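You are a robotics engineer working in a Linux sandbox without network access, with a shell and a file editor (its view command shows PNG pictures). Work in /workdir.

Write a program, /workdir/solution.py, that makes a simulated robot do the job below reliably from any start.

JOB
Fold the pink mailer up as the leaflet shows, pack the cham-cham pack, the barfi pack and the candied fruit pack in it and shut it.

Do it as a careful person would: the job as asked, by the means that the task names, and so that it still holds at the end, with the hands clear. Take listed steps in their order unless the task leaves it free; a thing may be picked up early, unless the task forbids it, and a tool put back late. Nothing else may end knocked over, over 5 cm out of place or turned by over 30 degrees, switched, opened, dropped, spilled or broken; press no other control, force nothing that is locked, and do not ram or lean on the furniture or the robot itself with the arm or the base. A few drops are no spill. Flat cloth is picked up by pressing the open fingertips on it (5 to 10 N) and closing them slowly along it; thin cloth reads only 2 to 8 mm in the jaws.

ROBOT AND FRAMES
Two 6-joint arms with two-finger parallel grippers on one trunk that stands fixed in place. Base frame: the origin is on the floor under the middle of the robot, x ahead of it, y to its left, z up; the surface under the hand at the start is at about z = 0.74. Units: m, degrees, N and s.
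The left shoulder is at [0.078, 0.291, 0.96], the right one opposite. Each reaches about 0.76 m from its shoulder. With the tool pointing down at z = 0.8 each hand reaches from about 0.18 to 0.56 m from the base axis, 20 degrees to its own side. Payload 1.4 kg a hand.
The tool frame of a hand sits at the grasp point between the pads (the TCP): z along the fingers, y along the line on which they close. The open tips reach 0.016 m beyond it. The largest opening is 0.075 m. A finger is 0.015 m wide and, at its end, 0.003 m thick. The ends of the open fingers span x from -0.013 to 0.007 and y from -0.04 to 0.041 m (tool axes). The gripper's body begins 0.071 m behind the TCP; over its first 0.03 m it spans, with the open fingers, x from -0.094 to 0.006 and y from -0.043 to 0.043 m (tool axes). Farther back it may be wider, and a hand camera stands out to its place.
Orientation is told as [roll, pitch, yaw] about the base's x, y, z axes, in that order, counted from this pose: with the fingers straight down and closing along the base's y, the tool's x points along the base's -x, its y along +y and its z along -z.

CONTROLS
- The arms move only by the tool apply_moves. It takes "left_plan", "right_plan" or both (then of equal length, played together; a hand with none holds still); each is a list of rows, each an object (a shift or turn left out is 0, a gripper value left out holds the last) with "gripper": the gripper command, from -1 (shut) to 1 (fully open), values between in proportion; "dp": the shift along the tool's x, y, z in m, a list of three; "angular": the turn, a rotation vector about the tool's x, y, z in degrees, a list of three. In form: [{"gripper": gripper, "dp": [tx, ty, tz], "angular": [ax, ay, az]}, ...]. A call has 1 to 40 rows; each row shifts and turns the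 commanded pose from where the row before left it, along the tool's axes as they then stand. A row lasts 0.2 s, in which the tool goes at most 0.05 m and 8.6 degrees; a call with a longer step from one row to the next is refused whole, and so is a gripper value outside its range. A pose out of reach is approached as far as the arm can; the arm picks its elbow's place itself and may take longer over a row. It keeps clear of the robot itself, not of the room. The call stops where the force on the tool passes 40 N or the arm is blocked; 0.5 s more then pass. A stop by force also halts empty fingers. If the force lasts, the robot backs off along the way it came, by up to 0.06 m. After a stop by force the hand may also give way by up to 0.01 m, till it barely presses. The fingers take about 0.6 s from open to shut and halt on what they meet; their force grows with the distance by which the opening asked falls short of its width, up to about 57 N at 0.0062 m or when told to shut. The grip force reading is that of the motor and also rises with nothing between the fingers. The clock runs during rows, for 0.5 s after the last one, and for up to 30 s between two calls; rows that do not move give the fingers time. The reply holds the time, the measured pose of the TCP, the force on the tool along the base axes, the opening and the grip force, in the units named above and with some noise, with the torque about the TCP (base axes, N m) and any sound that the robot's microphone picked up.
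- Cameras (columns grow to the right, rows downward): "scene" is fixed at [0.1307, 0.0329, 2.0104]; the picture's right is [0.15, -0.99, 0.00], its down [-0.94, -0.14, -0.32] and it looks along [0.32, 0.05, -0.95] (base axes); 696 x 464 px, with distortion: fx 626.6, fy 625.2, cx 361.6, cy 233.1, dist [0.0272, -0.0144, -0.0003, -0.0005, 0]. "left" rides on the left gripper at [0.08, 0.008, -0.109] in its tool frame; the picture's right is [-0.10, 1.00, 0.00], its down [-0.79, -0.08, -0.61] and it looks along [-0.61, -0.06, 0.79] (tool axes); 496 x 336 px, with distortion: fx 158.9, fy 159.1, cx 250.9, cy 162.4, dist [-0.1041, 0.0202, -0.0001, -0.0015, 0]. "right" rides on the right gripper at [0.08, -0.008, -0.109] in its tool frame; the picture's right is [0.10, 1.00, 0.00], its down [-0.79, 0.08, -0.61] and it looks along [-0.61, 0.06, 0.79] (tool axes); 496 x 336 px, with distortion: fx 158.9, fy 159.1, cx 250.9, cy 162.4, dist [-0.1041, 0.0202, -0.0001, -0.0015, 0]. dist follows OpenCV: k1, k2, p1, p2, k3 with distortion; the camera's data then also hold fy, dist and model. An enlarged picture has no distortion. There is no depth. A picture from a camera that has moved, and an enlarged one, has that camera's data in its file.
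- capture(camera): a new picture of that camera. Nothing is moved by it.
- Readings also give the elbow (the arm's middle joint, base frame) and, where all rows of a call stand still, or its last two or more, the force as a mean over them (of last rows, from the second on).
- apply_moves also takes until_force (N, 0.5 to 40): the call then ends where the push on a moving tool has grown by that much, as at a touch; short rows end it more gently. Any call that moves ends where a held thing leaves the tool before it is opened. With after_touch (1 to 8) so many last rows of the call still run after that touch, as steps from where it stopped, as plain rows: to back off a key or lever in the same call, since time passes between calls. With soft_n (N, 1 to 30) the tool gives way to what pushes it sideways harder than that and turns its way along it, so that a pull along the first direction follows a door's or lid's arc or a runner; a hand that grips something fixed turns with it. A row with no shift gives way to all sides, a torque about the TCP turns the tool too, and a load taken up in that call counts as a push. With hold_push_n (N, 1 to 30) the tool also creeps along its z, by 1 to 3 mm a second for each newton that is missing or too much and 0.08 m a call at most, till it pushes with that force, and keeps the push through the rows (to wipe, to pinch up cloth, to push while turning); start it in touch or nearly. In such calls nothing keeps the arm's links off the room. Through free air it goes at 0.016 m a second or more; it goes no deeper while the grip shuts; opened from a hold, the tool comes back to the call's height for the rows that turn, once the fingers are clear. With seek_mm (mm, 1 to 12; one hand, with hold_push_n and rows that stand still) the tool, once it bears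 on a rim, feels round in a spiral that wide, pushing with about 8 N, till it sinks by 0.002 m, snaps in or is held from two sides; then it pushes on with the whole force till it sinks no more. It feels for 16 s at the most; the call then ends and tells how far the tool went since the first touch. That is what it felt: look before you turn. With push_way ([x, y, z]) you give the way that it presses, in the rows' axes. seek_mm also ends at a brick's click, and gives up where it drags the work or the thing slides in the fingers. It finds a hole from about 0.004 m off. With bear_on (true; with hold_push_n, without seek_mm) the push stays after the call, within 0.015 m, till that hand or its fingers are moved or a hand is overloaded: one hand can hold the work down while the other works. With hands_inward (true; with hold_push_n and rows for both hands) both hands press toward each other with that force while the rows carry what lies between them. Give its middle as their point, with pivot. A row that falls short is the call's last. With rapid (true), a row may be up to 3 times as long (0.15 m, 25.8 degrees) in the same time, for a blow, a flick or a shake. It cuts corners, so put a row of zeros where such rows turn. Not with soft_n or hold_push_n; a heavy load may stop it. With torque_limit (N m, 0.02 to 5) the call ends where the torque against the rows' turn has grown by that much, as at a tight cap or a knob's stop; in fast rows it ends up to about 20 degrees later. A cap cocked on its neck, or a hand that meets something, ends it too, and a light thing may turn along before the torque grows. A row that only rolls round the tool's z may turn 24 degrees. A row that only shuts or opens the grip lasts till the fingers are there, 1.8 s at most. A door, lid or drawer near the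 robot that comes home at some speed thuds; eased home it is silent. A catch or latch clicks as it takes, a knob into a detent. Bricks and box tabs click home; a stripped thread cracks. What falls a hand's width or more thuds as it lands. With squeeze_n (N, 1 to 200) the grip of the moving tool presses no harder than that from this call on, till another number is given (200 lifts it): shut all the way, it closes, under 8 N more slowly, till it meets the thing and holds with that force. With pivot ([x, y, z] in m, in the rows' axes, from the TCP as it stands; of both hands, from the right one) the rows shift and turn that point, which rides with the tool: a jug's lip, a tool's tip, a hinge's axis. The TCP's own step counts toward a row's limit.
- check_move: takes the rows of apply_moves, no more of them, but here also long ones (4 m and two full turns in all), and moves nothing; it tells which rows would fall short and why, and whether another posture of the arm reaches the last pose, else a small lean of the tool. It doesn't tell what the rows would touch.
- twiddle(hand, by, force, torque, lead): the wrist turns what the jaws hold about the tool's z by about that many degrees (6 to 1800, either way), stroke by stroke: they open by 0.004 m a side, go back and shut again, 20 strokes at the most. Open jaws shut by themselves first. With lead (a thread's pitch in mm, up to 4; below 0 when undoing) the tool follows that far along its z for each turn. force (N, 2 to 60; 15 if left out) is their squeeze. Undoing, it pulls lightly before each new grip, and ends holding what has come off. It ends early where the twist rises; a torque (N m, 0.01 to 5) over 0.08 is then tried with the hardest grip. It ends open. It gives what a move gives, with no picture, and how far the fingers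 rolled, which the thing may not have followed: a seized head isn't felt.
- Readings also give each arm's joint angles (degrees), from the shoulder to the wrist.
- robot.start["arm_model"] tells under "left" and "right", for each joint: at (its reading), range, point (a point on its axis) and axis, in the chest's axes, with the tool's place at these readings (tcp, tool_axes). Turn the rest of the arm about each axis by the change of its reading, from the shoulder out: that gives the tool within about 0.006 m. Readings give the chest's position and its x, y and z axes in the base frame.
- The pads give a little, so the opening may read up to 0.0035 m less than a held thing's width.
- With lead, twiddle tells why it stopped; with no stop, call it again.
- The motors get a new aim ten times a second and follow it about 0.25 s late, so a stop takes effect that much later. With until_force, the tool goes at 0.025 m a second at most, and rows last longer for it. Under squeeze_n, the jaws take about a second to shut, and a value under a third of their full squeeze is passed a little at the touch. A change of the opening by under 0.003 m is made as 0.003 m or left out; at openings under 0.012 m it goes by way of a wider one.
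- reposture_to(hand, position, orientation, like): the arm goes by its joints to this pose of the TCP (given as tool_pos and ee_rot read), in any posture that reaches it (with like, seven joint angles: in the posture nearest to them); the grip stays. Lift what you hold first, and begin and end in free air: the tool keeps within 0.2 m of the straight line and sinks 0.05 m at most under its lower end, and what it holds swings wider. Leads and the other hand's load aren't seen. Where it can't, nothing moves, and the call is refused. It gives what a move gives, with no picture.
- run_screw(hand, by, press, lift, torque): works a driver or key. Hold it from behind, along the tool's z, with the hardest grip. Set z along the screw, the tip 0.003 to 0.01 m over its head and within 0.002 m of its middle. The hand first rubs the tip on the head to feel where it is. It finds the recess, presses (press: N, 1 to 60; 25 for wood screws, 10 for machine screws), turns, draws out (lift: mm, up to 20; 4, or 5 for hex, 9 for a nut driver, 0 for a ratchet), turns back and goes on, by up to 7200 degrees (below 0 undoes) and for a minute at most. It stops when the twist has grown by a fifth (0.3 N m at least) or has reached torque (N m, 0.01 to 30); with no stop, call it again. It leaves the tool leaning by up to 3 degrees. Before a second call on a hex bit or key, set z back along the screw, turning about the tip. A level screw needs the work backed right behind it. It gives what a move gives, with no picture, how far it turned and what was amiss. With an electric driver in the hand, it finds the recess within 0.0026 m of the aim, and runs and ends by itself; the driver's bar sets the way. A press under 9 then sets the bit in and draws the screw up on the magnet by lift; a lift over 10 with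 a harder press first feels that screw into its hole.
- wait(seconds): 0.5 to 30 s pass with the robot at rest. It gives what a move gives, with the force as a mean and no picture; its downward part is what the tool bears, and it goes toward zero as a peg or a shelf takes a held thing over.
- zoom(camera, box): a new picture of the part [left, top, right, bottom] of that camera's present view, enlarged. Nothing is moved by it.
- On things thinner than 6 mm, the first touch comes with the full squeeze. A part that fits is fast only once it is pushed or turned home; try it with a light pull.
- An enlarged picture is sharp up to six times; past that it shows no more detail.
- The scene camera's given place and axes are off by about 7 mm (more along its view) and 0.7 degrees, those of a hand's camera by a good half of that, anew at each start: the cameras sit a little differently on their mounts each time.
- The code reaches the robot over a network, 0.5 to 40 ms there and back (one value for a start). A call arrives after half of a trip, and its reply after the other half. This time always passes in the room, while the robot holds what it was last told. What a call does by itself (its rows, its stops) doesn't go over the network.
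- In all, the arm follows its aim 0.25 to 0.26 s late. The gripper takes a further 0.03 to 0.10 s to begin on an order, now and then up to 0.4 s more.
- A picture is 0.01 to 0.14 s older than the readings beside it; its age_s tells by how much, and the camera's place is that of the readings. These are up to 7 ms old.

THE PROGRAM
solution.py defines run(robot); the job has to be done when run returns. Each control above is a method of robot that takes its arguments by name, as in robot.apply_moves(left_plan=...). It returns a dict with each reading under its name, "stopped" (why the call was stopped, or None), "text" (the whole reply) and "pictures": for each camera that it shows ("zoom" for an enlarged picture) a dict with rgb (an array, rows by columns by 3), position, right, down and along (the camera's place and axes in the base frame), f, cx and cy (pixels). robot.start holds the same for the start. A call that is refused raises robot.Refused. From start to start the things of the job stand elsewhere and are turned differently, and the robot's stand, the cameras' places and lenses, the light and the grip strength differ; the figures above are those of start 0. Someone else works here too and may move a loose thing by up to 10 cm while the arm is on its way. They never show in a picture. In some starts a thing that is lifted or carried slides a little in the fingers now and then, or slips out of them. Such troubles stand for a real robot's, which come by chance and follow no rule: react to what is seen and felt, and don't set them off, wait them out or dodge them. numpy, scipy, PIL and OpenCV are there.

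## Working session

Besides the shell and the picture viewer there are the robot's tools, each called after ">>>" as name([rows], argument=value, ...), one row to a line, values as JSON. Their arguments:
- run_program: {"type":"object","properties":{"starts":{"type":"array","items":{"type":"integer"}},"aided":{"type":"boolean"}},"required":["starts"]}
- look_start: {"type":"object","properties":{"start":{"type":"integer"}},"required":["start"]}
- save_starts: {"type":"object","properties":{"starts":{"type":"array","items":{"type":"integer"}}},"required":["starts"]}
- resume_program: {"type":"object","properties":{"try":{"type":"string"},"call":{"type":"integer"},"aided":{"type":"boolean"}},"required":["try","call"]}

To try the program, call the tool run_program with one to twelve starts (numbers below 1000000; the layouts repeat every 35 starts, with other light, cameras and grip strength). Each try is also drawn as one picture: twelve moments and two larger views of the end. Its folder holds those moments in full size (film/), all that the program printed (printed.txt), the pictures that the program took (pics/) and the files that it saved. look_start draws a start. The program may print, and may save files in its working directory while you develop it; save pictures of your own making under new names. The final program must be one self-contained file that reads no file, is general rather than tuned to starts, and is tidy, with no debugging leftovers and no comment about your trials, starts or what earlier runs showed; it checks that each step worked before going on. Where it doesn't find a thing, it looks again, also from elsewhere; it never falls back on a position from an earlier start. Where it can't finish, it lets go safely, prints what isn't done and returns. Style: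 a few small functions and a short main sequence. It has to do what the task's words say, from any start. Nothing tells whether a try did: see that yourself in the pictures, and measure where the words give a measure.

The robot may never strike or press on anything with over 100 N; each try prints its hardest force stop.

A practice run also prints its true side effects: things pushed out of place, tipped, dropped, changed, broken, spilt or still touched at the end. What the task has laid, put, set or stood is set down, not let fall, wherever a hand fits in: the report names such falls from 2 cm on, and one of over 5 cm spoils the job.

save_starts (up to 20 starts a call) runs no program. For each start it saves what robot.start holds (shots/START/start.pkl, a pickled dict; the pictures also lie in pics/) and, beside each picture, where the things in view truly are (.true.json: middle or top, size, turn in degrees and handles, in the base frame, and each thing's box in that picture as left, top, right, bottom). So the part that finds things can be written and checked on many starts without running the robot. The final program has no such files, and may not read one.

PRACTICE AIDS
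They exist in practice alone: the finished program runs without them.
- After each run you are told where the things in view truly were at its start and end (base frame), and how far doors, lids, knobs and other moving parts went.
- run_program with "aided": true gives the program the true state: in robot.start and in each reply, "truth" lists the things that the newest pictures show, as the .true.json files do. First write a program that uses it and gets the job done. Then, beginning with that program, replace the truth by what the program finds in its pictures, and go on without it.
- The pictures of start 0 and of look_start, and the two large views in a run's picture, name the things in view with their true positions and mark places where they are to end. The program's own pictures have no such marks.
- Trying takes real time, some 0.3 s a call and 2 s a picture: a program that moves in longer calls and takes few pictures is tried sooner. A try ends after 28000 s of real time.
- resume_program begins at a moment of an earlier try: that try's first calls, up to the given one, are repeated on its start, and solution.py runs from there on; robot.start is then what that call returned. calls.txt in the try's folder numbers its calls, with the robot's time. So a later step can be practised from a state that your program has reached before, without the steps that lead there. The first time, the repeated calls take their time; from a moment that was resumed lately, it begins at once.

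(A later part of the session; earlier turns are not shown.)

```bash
def check_held(hand, pack, turn):
    if abs(hand.width + 1.5 - pack.size[0 if turn % 180 else 1]) > 5:
        raise Failed(f"the {pack.name} is not in the jaws")


def set_aside(work, pack, goal):
    """Lift a pack and set it down elsewhere on the table."""
    rig = work.rig
    hand, turn, pitch = pick_up(work, pack, goal)
    start, end = (frame @ holding(pack, turn, pitch) for frame in (pack.frame, goal))
    rig.travel({hand: [raised(start, 40), raised(end, 40)]})
    check_held(hand, pack, turn)
    rig.move({hand: end}, step=10, rest=2)
    rig.grip({hand: opening_for(pack, turn)}, squeeze_n=200)
    rig.back_off([hand], up=70)
    pack.frame = goal
    find_pack([rig.view(hand)], pack, within=60)


def pull(work, pack, hand, path):
    """Slide a pack that cannot be gripped where it lies with a fingertip on its top."""
    slide(work.rig, {hand: path}, force=3)
    pack.frame = pose(path[-1][:3, 3] - path[0][:3, 3]) @ pack.frame
    work.look()
    if not find_pack(work.views, pack, within=120):
        work.hunt(pack)


def plan_pull(work, pack, around):
    """A hand and the poses that slide a pack to the nearest spot where it can be gripped, or None."""
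    top, mailer = place(pack.frame, pack.size[2] * Z), footprint(work.box.solids())
    blocked = work.others | mailer | (around.layers[1][1] == 0) | (GRID[..., 0] < work.edge + 15)
    blocked &= ~footprint(pack.solids(), 5)
    for length in range(50, 200, 20):
        for angle in sorted(range(0, 360, 15), key=lambda angle: abs(angle - 180)):
            way = length * np.r_[polar((0, 0), 1, angle), 0]
            goals = [pose(share * way) @ pack.frame for share in (0.7, 1)]
            if (footprint([np.vstack(pack.solids() + pack.solids(goals[1]))]) & blocked).any() \
                    or not all(choose_grip(work.rig, pack, [goal], around, True) for goal in goals):
                continue
            for hand in work.rig.hands[::1 if top[1] > 0 else -1]:
                for camera in (-X, hand.side * Y, -hand.side * Y):
                    path = leaning_in(hand, [top + share * way for share in (0, 0.5, 1)], camera)
                    if path and all(around.admit(tips, 0) and place(tips, [87, 0, -136])[2] > TABLE + 45 for tips in path):
                        return hand, path


def plan_aside(work, pack, around, suits):
    """The nearest spot that suits and to which the pack can be lifted, or None."""
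    spots = GRID[::3, ::3][~around.taken[::3, ::3] & ~footprint(work.box.solids(), 35)[::3, ::3]]
    for spot in sorted(spots, key=lambda spot: np.linalg.norm(spot - pack.frame[:3, 3]))[:900]:
        for turn in (0, 30, -30, 60, -60, 90, -90):
            goal = on_table(*spot[:2], angle_of(pack.frame) + turn)
            if not (footprint(pack.solids(goal)) & (around.taken | footprint(work.box.solids()))).any() and suits(goal) \
                    and choose_grip(work.rig, pack, [pack.frame, goal], around, True):
                return goal


def rearrange(work, pack, suits):
    """Bring a pack to a spot that suits."""
    for _ in range(5):
        if suits(pack.frame, 0):
            return
        around = Surroundings(work, pack, work.box)
        if choose_grip(work.rig, pack, [pack.frame], around, True):
            goal = plan_aside(work, pack, around, lambda goal: suits(goal, 10))
            done = goal is None or work.attempt(set_aside, pack, goal)
        else:
            goal = plan_pull(work, pack, around)
            done = goal is None or work.attempt(pull, pack, *goal)
        if goal is None:
            return
        if not done:
            work.hunt(pack)


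def make_room(work):
    """Move those packs that lie where the mailer is to be folded, or where they could not be gripped later."""
    frames = itinerary(work, work.box.frame) + [work.ear_site, work.tray_site]
    frames = [blend(a, b, share) for a, b in zip(frames, frames[1:]) for share in np.linspace(0, 1, 12)]
    needed = [corners for frame in frames for corners in flat(frame)] + [cuboid(work.tray_site, (480, 70, 0))]
    room = clearance(footprint(needed))
    tray = Box(work.tray_site, TRAY)
    for pack in sorted(work.loose, key=lambda pack: -room[cell_of(pack.frame[:3, 3])]):
        later = Surroundings(work, pack, tray)
        rearrange(work, pack, lambda frame, spare: room[footprint(pack.solids(frame))].min() > 8 + spare
                  and choose_grip(work.rig, pack, [frame], later))


def put_in(work, pack):
    """Carry a pack to its spot in the mailer and set it down there, leaning away from the upright lid."""
    rig, frame = work.rig, work.box.frame
    hand, turn, pitch = pick_up(work, pack)
    s, tilt = -hand.side, 19
    seat = pose(np.add(pack.spot, [0, 0, pack.size[1] / 2 * np.sin(np.radians(tilt))]), rot(tilt * X))
    down = frame @ seat @ holding(pack, 0 if s > 0 else 180, pitch)
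    above = pose(work.box.way([0, -slope(tilt), 1]) * (80 - pack.spot[2])) @ down
    beside = pose(work.box.way([s * 130, -25, 20])) @ above
    rig.travel({hand: [raised(hand.tips(hand.goal), 70), beside, above]})
    check_held(hand, pack, turn)
    rig.move({hand: down}, step=10, rest=2)
    rig.grip({hand: pack.size[1] + 7}, squeeze_n=200)
    rig.move({hand: [above, beside]})


def is_packed(work, pack):
    """Whether the last pictures show the pack on its spot."""
    spot = work.box.frame @ pose(pack.spot)
    found, agreed = fit_pack(work.views, pack, spot)
    return agreed > 0.2 and gap(found, spot)[0] < 30


def pack_all(work):
    """Put the packs in, in the order named."""
    for pack in list(work.loose):
        for _ in range(4):
            rearrange(work, pack, lambda frame, _: choose_grip(work.rig, pack, [frame], Surroundings(work, pack, work.box)))
            work.attempt(put_in, pack)
            work.look()
            if is_packed(work, pack):
                break
            work.hunt(pack)
        else:
            raise Failed(f"the {pack.name} could not be put in")
        work.loose.remove(pack)
EOF
cat > src/g_fold.py <<'EOF'


# ---------------------------------------------------------------- moving the mailer

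def itinerary(work, frame):
    """Poses by which the flat blank gets from a pose to its first place: to where it has room to turn, round, and on."""
    turn = wrap(angle_of(work.front_site) - angle_of(frame))
    if abs(turn) <= 25:
        return [frame, work.front_site]
    turned = [rot((angle_of(frame) + share * turn) * Z) for share in np.linspace(0, 1, int(abs(turn) / 56) + 2)]
    return [frame] + [pose(work.turning_centre - r @ BLANK_CENTRE, r) for r in turned] + [work.front_site]


def drag(work):
    """Slide the flat blank a stage toward its first place under two fingertips."""
    stages = itinerary(work, work.box.frame)[:3]
    frames = [blend(a, b, share) for a, b in zip(stages, stages[1:]) if max(gap(a, b)) > 4 for share in np.linspace(0, 1, 7)[1:]]
    frames = [stages[0]] + frames
    halfway = rot((angle_of(frames[0]) + wrap(angle_of(frames[-1]) - angle_of(frames[0])) / 2) * Z)
    paths = {hand: leaning_in(hand, [place(frame, [0, 12, CARD] + halfway.T @ Y * hand.side * 92) for frame in frames])
             for hand in work.rig.hands}
    if None in paths.values():
        raise Failed("the mailer lies out of reach")
    slide(work.rig, paths, force=5)
    work.box = Box(frames[-1], work.box.angles)


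def carry(work, goal):
    """Slide the mailer to a place by its upright front wall."""
    rig, hand = work.rig, work.rig.right
    point = work.box.local([35, -93, CARD / 2], "front")
    start, end = (lean(frame, point, 1, 10, 4, X) for frame in (work.box.frame, goal))
    rig.travel({hand: [over(start, 110), raised(start, 40)]}, grip={hand: 36})
    take_card(rig, {hand: start})
    rig.move({hand: end}, step=10, rest=1)
    work.box = Box(goal, work.box.angles)
    rig.grip({hand: 30}, rest=2)
    rig.back_off([hand], up=60)


def bring(work, site):
    """Have the mailer stand at a place, give or take a little."""
    for _ in range(9):
        distance, angle = gap(work.box.frame, site)
        if distance < 16 and angle < 7:
            return
        work.attempt(*((drag,) if work.box.angles["front"] < 60 else (carry, site)))
        work.look()
    raise Failed("the mailer could not be moved into place")


# ---------------------------------------------------------------- walls and ears

def pry(work, hand, edge, outward, camera, back, weight, roll, squeeze, shove):
    """Lift a flat panel by its cut edge: one fingertip stands on the card, the other pad grips the edge, the hand rolls."""
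    rig, box = work.rig, work.box
    outward, camera = box.way(outward), box.way(camera)
    axis = np.cross(outward, Z)
    foot = box.at([*edge, CARD]) - 67 * outward
    fingers = -Z - slope(back) * axis * np.sign(axis @ camera)
    stance = raised(turn_about(foot, -3.5 * axis) @ aim(foot + 37.5 * outward, fingers, camera), 6 * np.sin(np.radians(back)))

    def standing(target, toe, push=0):
        torque = np.cross(foot - target[:3, 3], (toe - weight) * Z)
        return target, np.r_[-(weight + toe) * Z - push * outward, torque / 1000]

    rig.travel({hand: [over(stance), raised(stance, 25)]}, grip={hand: 75})
    rig.move({hand: [stance, standing(stance, 4)]}, step=8)
    stance = pose(-4 * outward) @ stance
    rig.move({hand: standing(stance, 4)}, grip={hand: 0}, rest=4, squeeze_n=squeeze)
    rolled = [pose(-a * a / 300 * outward) @ turn_about(foot, a * axis) @ stance for a in np.linspace(3, roll, 7)]
    rig.move({hand: [standing(stance, 4, shove)] + [standing(target, -3, shove) for target in rolled]}, step=5)
    rig.move({hand: [rolled[-1], raised(rolled[-1], 4)]}, grip={hand: 75}, squeeze_n=200)
    rig.move({hand: raised(turn_about(foot, -roll * axis) @ rolled[-1], 70)})


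def push_over(work, s, name, edge, stance, holder, weight, push, step):
    """While one hand holds the card down, a fingertip goes under a lifted panel and lays it far over till it is creased."""
    rig, box = work.rig, work.box
    hand, other = hand_on(rig, s)
    outward = np.cross(Z, PANELS[name][2])

    def on_panel(point, angle):
        return by_pad(stance(np.r_[point[:2], max(point[2], 1.75)], angle), box.way(outward), 26)

    def swing(angles, push=0.0, seat=0.0):
        path = []
        for angle in angles:
            bent = box.bent({name: angle})
            force = bent.way(push * Z - seat * np.clip((60 - angle) / 30, 0, 1) * outward, name)
            path.append((on_panel(bent.local([*edge, 0] - 10 * outward, name), angle), force))
        return {hand: path, other: [(holder, -weight * Z - force * [1, 1, 0]) for _, force in path]}

    rim, angle = box.local([*edge, 0], name), box.angles[name]
    outside, under = (on_panel(rim + reach * outward - 12 * Z, angle) for reach in (10, -6))
    rig.travel({hand: [over(outside), raised(outside, 35)], other: [over(holder), raised(holder, 25)]}, grip={hand: 26, other: 0})
    rig.move({other: [holder, (holder, -weight * Z)]}, step=8)
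    rig.move({hand: [outside, (under, box.way(-2.2 * outward))]}, step=8)
    rig.move(swing(np.linspace(angle + 4, 157, 12), push, 2), step=step)
    rig.robot.wait(seconds=8)
    rig.move(swing([140, 120, 100, 81]), step=12)
    rig.back_off(rig.hands, up=85)


def pry_front(work):
    roll, back, shove = (27, 12, 6) if work.box.angles["front"] < 5 else (35, 15, 5)
    pry(work, work.rig.right, (45, -109.3), -Y, X, back, 22, roll, 14, shove)


def push_front(work):
    frame = work.box.frame
    push_over(work, 1, "front", (18, -109.3), lambda point, a: lean(frame, point, 1, 33, np.interp(a, [30, 100], [27, 10]), X),
              lowest(lean(frame, [-30, 16, CARD], -1, 32, 0)), weight=16, push=3.5, step=6)


def fold_front(work):
    """Raise the front wall."""
    work.look()
    pried = 0
    for _ in range(8):
        if work.box.angles["front"] > 68:
            return
        if pried == 0 or gap(work.box.frame, work.front_site)[0] > 40:
            bring(work, work.front_site)
        if work.box.angles["front"] < 13 or pried < 2:
            pried += work.attempt(pry_front)
            work.look({"front": min(work.box.angles["front"] + 9, 20)})
        else:
            work.attempt(push_front)
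            work.look({"front": 84})
    raise Failed("the front wall does not stay up")


def push_back_ear(work, s):
    frame = work.box.frame
    push_over(work, s, ("back ear", s), (s * 133.5, 74), lambda point, a: lean(frame, point, s, np.clip(60 - a / 2, 12, 36), 5),
              lowest(lean(frame, [-s * 35, 80, CARD], -s, 22, 5)), weight=10, push=1.5, step=8)


def turn_front_ear(work, s):
    """Grip an ear of the upright front wall and swing it far in."""
    rig, box, name = work.rig, work.box, ("front ear", s)
    hand, other = hand_on(rig, s)

    def on_ear(angle):
        return box.bent({name: angle, "front": (box.angles["front"] + 92) / 2}).panel(name) @ aim([s * 119, -76, 1.5], Y, -s * X)

    start, holder = box.angles[name], lowest(lean(box.frame, [-s * 130, 10, CARD], -s, 15, 0))
    rig.travel({hand: [over(on_ear(start), 110), raised(on_ear(start), 45)], other: [over(holder), raised(holder, 25)]},
               grip={hand: 40, other: 0})
    rig.move({other: [holder, (holder, -10 * Z)]}, step=8)
    take_card(rig, {hand: on_ear(start)})
    rig.move({hand: [on_ear(angle) for angle in np.linspace(start, 160, 9)]}, step=8, rest=1)
    rig.robot.wait(seconds=8)
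    rig.move({hand: [on_ear(angle) for angle in (140, 120, 97)]}, step=12)
    rig.grip({hand: 25}, rest=2)
    rig.back_off(rig.hands, up=80)


def fold_ear(work, name):
    """Crease an ear so that it stays turned in."""
    kind, s = name
    for _ in range(4):
        if gap(work.box.frame, work.ear_site)[0] > 30 or gap(work.box.frame, work.ear_site)[1] > 12:
            bring(work, work.ear_site)
        if kind == "back ear" and work.box.angles[name] < 20:
            work.attempt(pry, hand_on(work.rig, s)[0], (s * 133.5, 74), s * X, -Y, 10, 19, 26, 12, 2)
            work.look({name: 10})
        work.attempt(push_back_ear if kind == "back ear" else turn_front_ear, s)
        work.look({name: 94})
        if work.box.angles[name] > 70:
            return
    raise Failed(f"a {kind} does not stay turned in")


def fold_ears(work):
    """Crease all four ears."""
    work.box = work.box.bent({("front ear", 1): 8, ("front ear", -1): 8})
    for name in (("back ear", 1), ("back ear", -1), ("front ear", 1), ("front ear", -1)):
        fold_ear(work, name)


def on_back_ear(box, s, angle, pitch, along, out):
    """Fingertip pose on a back ear with the back wall at an angle."""
    return lean(box.frame, box.bent({"back": angle}).local([s * 85, 51.5 + along, out + 1.5], "back"), s, 0, pitch)


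def raising(box, target, moment):
    """Station that turns the back wall with a moment (N mm) while it presses its crease onto the table."""
    force = -5 * Z
    torque = (np.cross(box.at([0, 51.5, 1.5]) - target[:3, 3], force) @ box.way(X) + moment) * box.way(X)
    return target, np.r_[force, torque / 1000]


def on_side(frame, s):
    """Fingertip pose that holds both ears of a side, or its finished wall."""
    return lean(frame, [s * 85, 10, 18], s, 0, 42)


def raise_back(work):
    """Raise the back wall by its ears, hand over hand; the left hand ends holding both left ears."""
    rig, box = work.rig, work.box
    left, right = rig.hands
    angle = box.angles["back"]
    if angle < 30:
        first = on_back_ear(box, -1, angle, angle, 24, 28)
        rig.travel({left: [over(first, 110), first @ pose(-40 * Z)]}, grip={left: 36})
        take_card(rig, {left: first})
        turns = ((10, 250), (20, 350), (30, 250), (45, 180))
        rig.move({left: [raising(box, on_back_ear(box, -1, a, a, 24, 28), m) for a, m in turns if a > angle]}, step=7, rest=1)
        angle = 45
    second = on_back_ear(box, 1, angle, angle - 37, 30, 33)
    rig.travel({right: [over(second @ pose(-45 * Z), 120), second @ pose(-45 * Z)]}, grip={right: 36})
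    take_card(rig, {right: second})
    if box.angles["back"] < 30:
        rig.move({left: left.tips(left.goal), right: raising(box, second, 170)}, grip={left: 36}, rest=1)
        rig.back_off([left], 40)
    rig.travel({left: lean(work.tray_site, [-140, -15, 115], -1, 10, 35)})
    stages = [(Box(blend(box.frame, work.tray_site, share)), angle + share * (90 - angle)) for share in np.linspace(0.2, 1, 5)]
    rig.move({right: [raising(at, on_back_ear(at, 1, a, a - 37, 30, 33), 170) for at, a in stages]}, step=7, rest=1)
    work.box = Box(work.tray_site, box.angles | {"back": 90})
    ears = on_side(work.box.frame, -1)
    rig.travel({left: ears @ pose(-55 * Z)}, grip={left: 36})
    take_card(rig, {left: ears})
    rig.move({right: right.tips(right.goal)}, grip={right: 25}, rest=2)
    rig.back_off([right], 50)


def roll_side(work, s):
    """Lift a side from the table, roll it over the ears and press its tab home, while the other hand holds the far side."""
    rig, box = work.rig, work.box
    hand, other = hand_on(rig, s)
    hold = other.tips(other.goal)

    def at(point, out=0, force=(0, 0), opening=0, edge=5):
        target = lean(box.frame, [s * point[0], -6, point[1]], s, out, 33) @ pose(edge * X)
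        target = target @ pose(np.sign(target[:3, 1] @ box.way(s * X)) * opening / 2 * Y)
        return target, box.way([s * force[0], 0, force[1]]), opening

    def lifting(angle, push):
        bend = max(angle, 67)
        point = polar(polar(polar((88.3, 1.5), 122, angle), -17, bend), 5, bend - 90)
        force = polar(polar((0, 0), push, angle + 90), -np.interp(angle, [20, 60], [2.5, 0]), angle)
        return at(point, np.interp(angle, [60, 95], [32, 22]), force)

    def topping(angle, push, opening, out):
        return at(polar(polar((86.5, 60), 45, angle), 3.5, angle - 90), out, polar((0, 0), push, angle + 90), opening)

    def tucking(angle, push, out):
        point = polar(polar((82, 59.5), 42, angle), 1.5, angle - 90)
        return at(point, out, polar((0, 0), push, angle + 90), 96 - point[0])

    rig.travel({hand: at((215, 90), 32)[0]}, grip={hand: 0})
    rig.move({other: turn_about(box.at([-s * 88, 0, 0]), box.way(-s * 8 * Y)) @ hold, hand: at((228, 40), 32)}, step=15, rest=1)
    rig.move({hand: [at((222, 16), 32), at((200, 14), 32)]}, step=12)
    rig.move({other: (hold, -5 * Z), hand: lifting(17, 1.5)}, step=8)
    rig.move({hand: [lifting(*a) for a in ((25, 2), (35, 1.5), (50, 1.2), (65, 1.2), (80, 1.2), (92, 1.2))]}, step=12)
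    rig.move({hand: [topping(*a) for a in ((100, 3, 0, 20), (115, 4.5, 0, 18), (135, 3, 0, 15), (135, 3, 45, 15),
                                           (150, 2.5, 52, 12), (165, 2.5, 56, 10), (180, 2.5, 58, 10))]}, step=6)
    rig.move({hand: [tucking(*a) for a in ((190, 3, 10), (205, 3, 10), (220, 2.5, 8), (235, 2.5, 6), (250, 2.5, 3),
                                           (258, 2.5, 0))]}, step=5, rest=1)
    hooked = any(hook_tab(rig, hand, at((86, 22))[0], at((86, 14))[0]) for _ in range(3))
    rig.back_off([hand], 70)
    top = at((82, 62), edge=-5)[0]
    rig.move({hand: raised(top, 12)}, grip={hand: 0}, rest=2)
    rig.move({hand: [top, (top, -12 * Z)]}, step=6, rest=2)
    rig.back_off([hand], up=35)
    if not hooked:
        raise Failed("a side's tab does not stay in its slot")


def hook_tab(rig, hand, high, low):
    """Squeeze the rolled side, stroke it down, and feel whether it stays thin when the jaws ease."""
    rig.move({hand: high}, rest=1)
    rig.grip({hand: 0}, rest=4)
    rig.move({hand: (high, -6 * Z)}, grip={hand: 7}, rest=1)
    rig.grip({hand: 10.2}, rest=2)
    rig.move({hand: [(low, -4 * Z), low]}, step=3)
    rig.grip({hand: 28}, rest=2)
    rig.grip({hand: 0}, rest=6, squeeze_n=2)
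    thin = hand.width < 12
    rig.grip({hand: 22}, rest=1, squeeze_n=200)
    return thin


def rolled(s):
    return {(name, s): 90 for name in ("outer", "top", "inner", "front ear", "back ear")}


TRAY = {"front": 90, "back": 90} | rolled(1) | rolled(-1)


def fold_right_side(work):
    """Raise the back wall and roll the right side, which locks it."""
    rig = work.rig
    for _ in range(3):
        if work.attempt(raise_back):
            work.look({"back": 90}, [rig.right])
            if work.box.angles["back"] > 75:
                break
            release(rig)
        work.look({"back": 45})
    else:
        raise Failed("the back wall could not be held up")
    roll_side(work, 1)
    rig.move({rig.left: rig.left.tips(rig.left.goal)}, grip={rig.left: 30}, rest=2)
    rig.back_off([rig.left], 55, 30)
    work.box = work.box.bent(rolled(1))
    work.look({"back": 90, ("outer", 1): 90})
    if min(work.box.angles["back"], work.box.angles["outer", 1]) < 75:
        raise Failed("the right side has come undone")


def fold_left_side(work):
    """Hold the finished right side and roll the left one."""
    rig = work.rig
    wall = on_side(work.box.frame, 1)
    rig.travel({rig.right: [over(wall @ pose(-72 * Z), 110), wall @ pose(-72 * Z)]}, grip={rig.right: 36})
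    rig.move({rig.right: wall}, step=12)
    rig.grip({rig.right: 0})
    roll_side(work, -1)
    rig.move({rig.right: wall}, grip={rig.right: 30}, rest=2)
    rig.back_off([rig.right], 72, 20)
    work.box = work.box.bent(TRAY)
    work.look({("outer", 1): 90, ("outer", -1): 90})
    if min(work.box.angles["outer", s] for s in (1, -1)) < 75:
        raise Failed("a side has come undone")
    work.box = work.box.bent(TRAY)
EOF
cat > src/h_lid.py <<'EOF'


# ---------------------------------------------------------------- the lid

def lid_site(work):
    return on_table(470, min(work.tray_site[1, 3], 60), -90)


def on_wing(box, s, angle, back=0):
    return box.bent({("wing", s): angle}).panel(("wing", s)) @ aim([s * 108, 167, 1.5], [-s, -0.8, 0], -Y) @ pose(-back * Z)


def across_wing(box, s, u, front, opening):
    """Station with the jaws across a wing's crease, one finger in front of the wing and one behind the lid."""
    return box.frame @ aim([s * u, front + opening / 2, 116], [-s, 0, -0.8], -Z), (), opening


def crease_wings(work):
    """Grip both wings, carry the mailer out by them, swing each past square, then pinch both flat onto the lid."""
    rig, box = work.rig, work.box
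    there = Box(lid_site(work), box.angles)
    sides = {hand: -hand.side for hand in rig.hands}

    def both(stations, **options):
        rig.move({hand: stations(s) for hand, s in sides.items()}, **options)

    start = {s: box.angles["wing", s] for s in (1, -1)}
    rig.travel({hand: on_wing(box, s, start[s], 50) for hand, s in sides.items()}, grip=dict.fromkeys(sides, 40))
    take_card(rig, {hand: on_wing(box, s, start[s]) for hand, s in sides.items()})
    both(lambda s: [on_wing(Box(blend(box.frame, there.frame, share), box.angles), s, start[s] + share * (80 - start[s]))
                    for share in np.linspace(0, 1, 9)[1:]], step=10, rest=2)
    work.box = there
    for swings in ((0, 14, 28), (14, 0, -14, -28)):
        both(lambda s: [on_wing(there, s, 90 + s * swing) for swing in swings], step=12, rest=1)
        rig.robot.wait(seconds=7)
    both(lambda s: [on_wing(there, s, angle) for angle in (80 - 15 * s, 70)], step=15)
    rig.grip(dict.fromkeys(sides, 24), rest=2)
    both(lambda s: [on_wing(there, s, 70, 35), pose(there.way(s * 35 * X)) @ on_wing(there, s, 60, 35),
                    across_wing(there, s, 120, 20, 38)], rest=1)
    both(lambda s: [across_wing(there, s, *at) for at in ((92, 20, 38), (76, 20, 38), (62, 21, 36), (50, 24, 32))], step=6, rest=1)
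    both(lambda s: across_wing(there, s, 48, 45, 9), step=4, rest=7)
    both(lambda s: [across_wing(there, s, *at) for at in ((50, 24, 32), (76, 20, 38), (130, 20, 38))], step=10)


def fold_wings(work):
    """Crease the lid's wings so that they stand square to it."""
    for _ in range(3):
        work.attempt(crease_wings)
        work.look({("wing", 1): 93, ("wing", -1): 93, "lid": 0})
        if min(work.box.angles["wing", s] for s in (1, -1)) > 78:
            return
    raise Failed("the lid's wings do not stay folded")


def on_flap(box, angle, back=0):
    return box.bent({"flap": angle}).panel("flap") @ aim([51, 240, 1.5], [-slope(70), -1, 0], Y) @ pose(-back * Z)


def astride(box, lid, along, pitch, opening, load=(0, 0), off=0):
    """Station with the back fingertip on the lid, so far from its hinge, and the front one toward the flap."""
    turn = rot(pitch * X)
    tip = box.bent({"lid": lid}).local([12, 109.5 + along, -off], "lid") - turn @ Y * opening / 2
    return box.frame @ pose(tip, turn @ aim(Z, [-slope(42), 0, -1], X)[:3, :3]), box.way([0, *load]), opening


def crease_flap(work):
    """Grip the flap from the side and bend it square; it springs back by almost half."""
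    rig, box, hand = work.rig, work.box, work.rig.right
    there, start = Box(lid_site(work), box.angles), box.angles["flap"]
    rig.travel({hand: [pose(box.way([60, -40, 0])) @ on_flap(box, start, 60), on_flap(box, start, 50)]}, grip={hand: 40})
    take_card(rig, {hand: on_flap(box, start)})
    rig.move({hand: on_flap(there, start)}, step=10)
    work.box = there
    rig.move({hand: [(on_flap(there, angle), -5 * Z) for angle in np.linspace(start, 96, 6)]}, step=8, rest=2)
    rig.robot.wait(seconds=7)
    rig.move({hand: [on_flap(there, 80), on_flap(there, 60)]}, step=12)
    rig.grip({hand: 24}, rest=2)
    rig.move({hand: on_flap(there, 60, 70)})


def fold_flap(work):
    """Crease the tuck flap."""
    for _ in range(3):
        work.attempt(crease_flap)
        work.look({"flap": 56, "lid": 0})
        if work.box.angles["flap"] > 40:
            return
    raise Failed("the flap does not stay folded")


def tuck_in(work):
    """Push the flap past square with the front fingertip, wedge it against the lid and lead it in behind the front wall."""
    rig, box, hand = work.rig, work.box, work.rig.right

    def pushing(lid, flap, force):
        tip = box.bent({"lid": lid, "flap": flap}).local([0, 250, 0], "flap")
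        return astride(box, 0, tip[2] - 56.5, 0, 48, (0, -force), off=tip[1] - 5)

    def wedging(lid, flap, on_flap_at, on_lid_at, load):
        bent = box.bent({"lid": lid, "flap": flap})
        chord = bent.local([0, 209 - on_lid_at, 0], "lid") - bent.local([0, 209 + on_flap_at, 0], "flap")
        return astride(box, lid, 99.5 - on_lid_at, np.degrees(np.arctan2(chord[2], chord[1])), np.linalg.norm(chord), load)

    first = pushing(0, 55, 0)[0]
    rig.travel({hand: [pose(box.way([130, -20, 60])) @ first, raised(first, 50)]}, grip={hand: 48})
    rig.move({hand: raised(first, 12)}, step=12)
    rig.move({hand: [pushing(*at) for at in ((0, 58, 0), (6, 75, 1.8), (10, 90, 3.5), (11, 102, 3.5), (12, 112, 3))]}, step=6, rest=1)
    rig.move({hand: [wedging(*at) for at in (
        (16, 112, 42, 22, (-1.2, -3.5)), (22, 112, 42, 24, (-2, -4)), (30, 112, 41, 26, (-1.8, -4)),
        (42, 112, 40, 28, (-1.2, -4.2)), (54, 112, 40, 28, (-1, -4.2)), (62, 112, 38, 30, (-1, -4.2)),
        (70, 110, 33, 36, (-1, -4.2)))]}, step=6, rest=1)
    rig.move({hand: [astride(box, lid, 63, pitch, opening, (-1, -force)) for lid, pitch, opening, force in (
        (72, 12, 46, 5), (74, -12, 48, 5.5), (82, -12, 48, 6), (90, -12, 48, 9))]}, step=5, rest=3)
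    rig.back_off([hand], up=60)


def press_lid(work):
    """Press the lid home near its front edge."""
    rig, hand = work.rig, work.rig.right
    spot = lowest(lean(work.box.frame, [8, -28, 61], 1, 22, 0, X))
    rig.travel({hand: [over(spot, 140), raised(spot, 45)]}, grip={hand: 0})
    rig.move({hand: [(spot, -2 * Z), (spot, -10 * Z)]}, step=6, rest=10)
    rig.back_off([hand], up=50)


def shut_lid(work):
    """Shut the lid with its wings and flap inside the walls."""
    for _ in range(4):
        work.attempt(tuck_in if work.box.angles["lid"] < 68 else press_lid)
        work.box = work.box.bent({"flap": 90, ("wing", 1): 92, ("wing", -1): 92})
        work.look({"lid": 88})
        if work.box.angles["lid"] > 86:
            return
    raise Failed("the lid does not stay shut")


# ---------------------------------------------------------------- the job

STEPS = [make_room, fold_front, fold_ears, fold_right_side, fold_left_side, pack_all, fold_wings, fold_flap, shut_lid]


def run(robot):
    rig, steps = Rig(robot), list(STEPS)
    try:
        work = Work(rig)
        while steps:
            steps[0](work)
            steps.pop(0)
    except (Failed, robot.Refused) as error:
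        release(rig)
        print(f"Stopped: {error}. Not done:", ", ".join(step.__name__.replace("_", " ") for step in steps))
EOF
cat src/*.py | wc -l
```

```text
1625
```

```bash
cd /workdir; ls; wc -l src/*.py; cat tools/build.sh; cat dev/hooks.py
```

```text
__pycache__
dev
old
pics
runs
shots
solution.py
src
start0
tools
view
  391 src/a_core.py
  133 src/b_model.py
  142 src/c_sight.py
  133 src/d_calib.py
  143 src/e_work.py
  204 src/f_packs.py
  328 src/g_fold.py
  151 src/h_lid.py
 1625 total
#!/bin/bash
# build.sh <exp files>: dev build
cd /workdir; cat src/*.py dev/hooks.py "$@" > solution.py; python3 -m py_compile solution.py


# ---- dev hooks
import pickle, json, time, os, builtins, traceback
np.set_printoptions(precision=1, suppress=True, linewidth=200)
_log = open('log.txt', 'w') if 'NOLOG' not in globals() else None
def print(*a, **k):
    builtins.print(*[round(x, 2) if isinstance(x, float) else x for x in a], **k, file=_log, flush=True)
SHORT = {'front wall': 'F', 'back wall': 'B', 'lid': 'L', 'tuck flap': 'T'}
for _s in ('left', 'right'):
    for _n, _k in (('front ear', 'fe'), ('back ear', 'be'), ('lid wing', 'w'), ('outer wall', 'o'), ('wall top', 't'), ('inner wall', 'i')):
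        SHORT[f'{_s} {_n}'] = _s[0] + _k
class Spy:
    """counts calls, keeps truth"""
    def __init__(s, robot, n=0):
        s._r = robot; s.start = robot.start; s.Refused = robot.Refused; s.n = n; s.truth = {}; s.fresh = {}; s.clock = 0; s.note(robot.start)
    def note(s, r):
        s.fresh = {t['name'].replace('pink mailer ', ''): t for t in r.get('truth') or []}; s.truth.update(s.fresh)
        s.clock = r.get('clock', s.clock)
        if r.get('stopped'): print('  STOP', s.n, r['stopped'][:160])
        for line in r.get('text', '').split('\n'):
            if any(w in line.lower() for w in ('sound', 'click', 'thud', 'short', 'heard')): print('  TEXT', s.n, line[:200])
    def __getattr__(s, name):
        if name.startswith('_'): raise AttributeError(name)
        def f(**k):
            s.n += 1
            r = getattr(s._r, name)(**k); s.note(r); return r
        return f
def tr(rig):
    f = rig.robot.fresh; m = f.get('pink mailer')
    return (f"[{m['centre'][0]*1000:.0f} {m['centre'][1]*1000:.0f} {m['centre'][2]*1000:.0f} y{m['yaw']:.0f} t{m['tilt']}] " if m else '') + ' '.join(f"{SHORT[n]}{t['now']:.0f}" for n, t in sorted(f.items()) if n in SHORT and abs(t['now']) > 0.6)
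def st(rig, tag='', box=None, hands=None):
    out = f'#{rig.robot.n} {tag} '
    for h in hands or rig.hands:
        p = h.tips()[:3, 3]; e = p - h.tips(h.goal)[:3, 3]
        if box is not None: p = place(inverse(box), p); e = e @ box[:3, :3]
        out += f'{h.name[0]}{p} e{e} r{gap(h.tips(), h.tips(h.goal))[1]:.1f} w{h.width:.0f} '
    print(out + tr(rig))
def save(rig, tag, *more):
    more = [('box', m.frame, m.angles) if isinstance(m, Box) else m for m in more]
    r = rig.robot; rig.robot = None; rp = rig.reply; rig.reply = None
    pickle.dump((r.n, r.truth, [dict(h.__dict__) for h in rig.hands], {k: v for k, v in rig.__dict__.items() if k not in ('left', 'right', 'hands')}, more), open(f'ck_{tag}.pkl', 'wb'))
    rig.robot = r; rig.reply = rp
    print('CHECKPOINT', tag, 'call', r.n, 't', r.clock)
def load(robot, path):
    n, truth, hs, d, more = pickle.load(open('/workdir/runs/' + path, 'rb'))
    rig = Rig.__new__(Rig); rig.__dict__.update(d); rig.hands = (Hand.__new__(Hand), Hand.__new__(Hand))
    for h, v in zip(rig.hands, hs): h.load = np.zeros(6); h.opening = 37.5*(v.get('grip',0)+1); h.__dict__.update(v)
    rig.left, rig.right = rig.hands; rig.robot = Spy(robot, n); rig.robot.truth = truth
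    return (rig, *[Box(m[1], m[2]) if isinstance(m, tuple) else m for m in more])
def run(robot):
    t0 = time.time()
    try: exp(robot)
    except Exception: print(traceback.format_exc())
    print('real', time.time() - t0, 'cpu', time.process_time())
def tilt(deg, az):
    return -Z*np.cos(np.radians(deg)) + heading(az)*np.sin(np.radians(deg))
def lower(p, fingers, cam, w):
    T = aim(p, fingers, cam)
    return T @ pose(np.sign(T[2, 1]) * w / 2 * Y)
def true_frame(rig, B0=None):
    m = rig.robot.truth['pink mailer']
    return on_table(m['centre'][0]*1000, m['centre'][1]*1000, m['yaw'])
def refit(rig, B):
    seen = locate_camera(rig.view(None, place(B, [0, 60, 0]), 270), B)
    M = rig.scene @ inverse(seen) @ B
    ray = unit(M[:3, 3] - rig.scene[:3, 3])
    p = M[:3, 3] + ray * (TABLE - M[2, 3]) / ray[2]
    return on_table(p[0], p[1], angle_of(M))
NAMES = {'front wall': 'front', 'back wall': 'back', 'lid': 'lid', 'tuck flap': 'flap'}
for _s, _k in (('left', -1), ('right', 1)):
    for _n, _m in (('front ear', 'front ear'), ('back ear', 'back ear'), ('lid wing', 'wing'), ('outer wall', 'outer'), ('wall top', 'top'), ('inner wall', 'inner')):
        NAMES[f'{_s} {_n}'] = (_m, _k)
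def tbox(rig, shift=(-6.5, 0.5)):
    """true box in the calibrated frame of start 34"""
    t, f = rig.robot.truth, rig.robot.fresh
    m = t['pink mailer']; yaw = [m['yaw']]
    for n, off in (('back wall', 0), ('front wall', 180), ('right outer wall', -90), ('left outer wall', 90)):
        if n in f and 'pink mailer' in f: yaw.append(m['yaw'] + wrap(np.degrees(np.arctan2(f[n]['axis'][1], f[n]['axis'][0])) - off - m['yaw']))
    return Box(on_table(m['centre'][0]*1000 + shift[0], m['centre'][1]*1000 + shift[1], np.mean(yaw)), {NAMES[n]: v['now'] for n, v in t.items() if n in NAMES})
def tab(rig, tag, s, F=None):
    b=tbox(rig); p=place(inverse(b.frame),b.at([s*212.3,0,1.5],('inner',s))); h=rig.right if s>0 else rig.left
    print(f'#{rig.robot.n}',tag,[b.angles[n,s] for n in('outer','top','inner')],f'tab u{s*p[0]:.2f} z{p[2]:.2f} w{h.width:.1f}',place(inverse(b.frame),h.tips()[:3,3]))
def dump(name, views, **more):
    pickle.dump(dict(views=[(v.lens, v.rgb, v.frame, v.hand and v.hand.name, v.q) for v in views], **more), open(name + '.pkl', 'wb'))
def undump(path):
    d = pickle.load(open(path, 'rb')); d['views'] = [View(dict(l, rgb=rgb), f) for l, rgb, f, *_ in d['views']]; return d
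```

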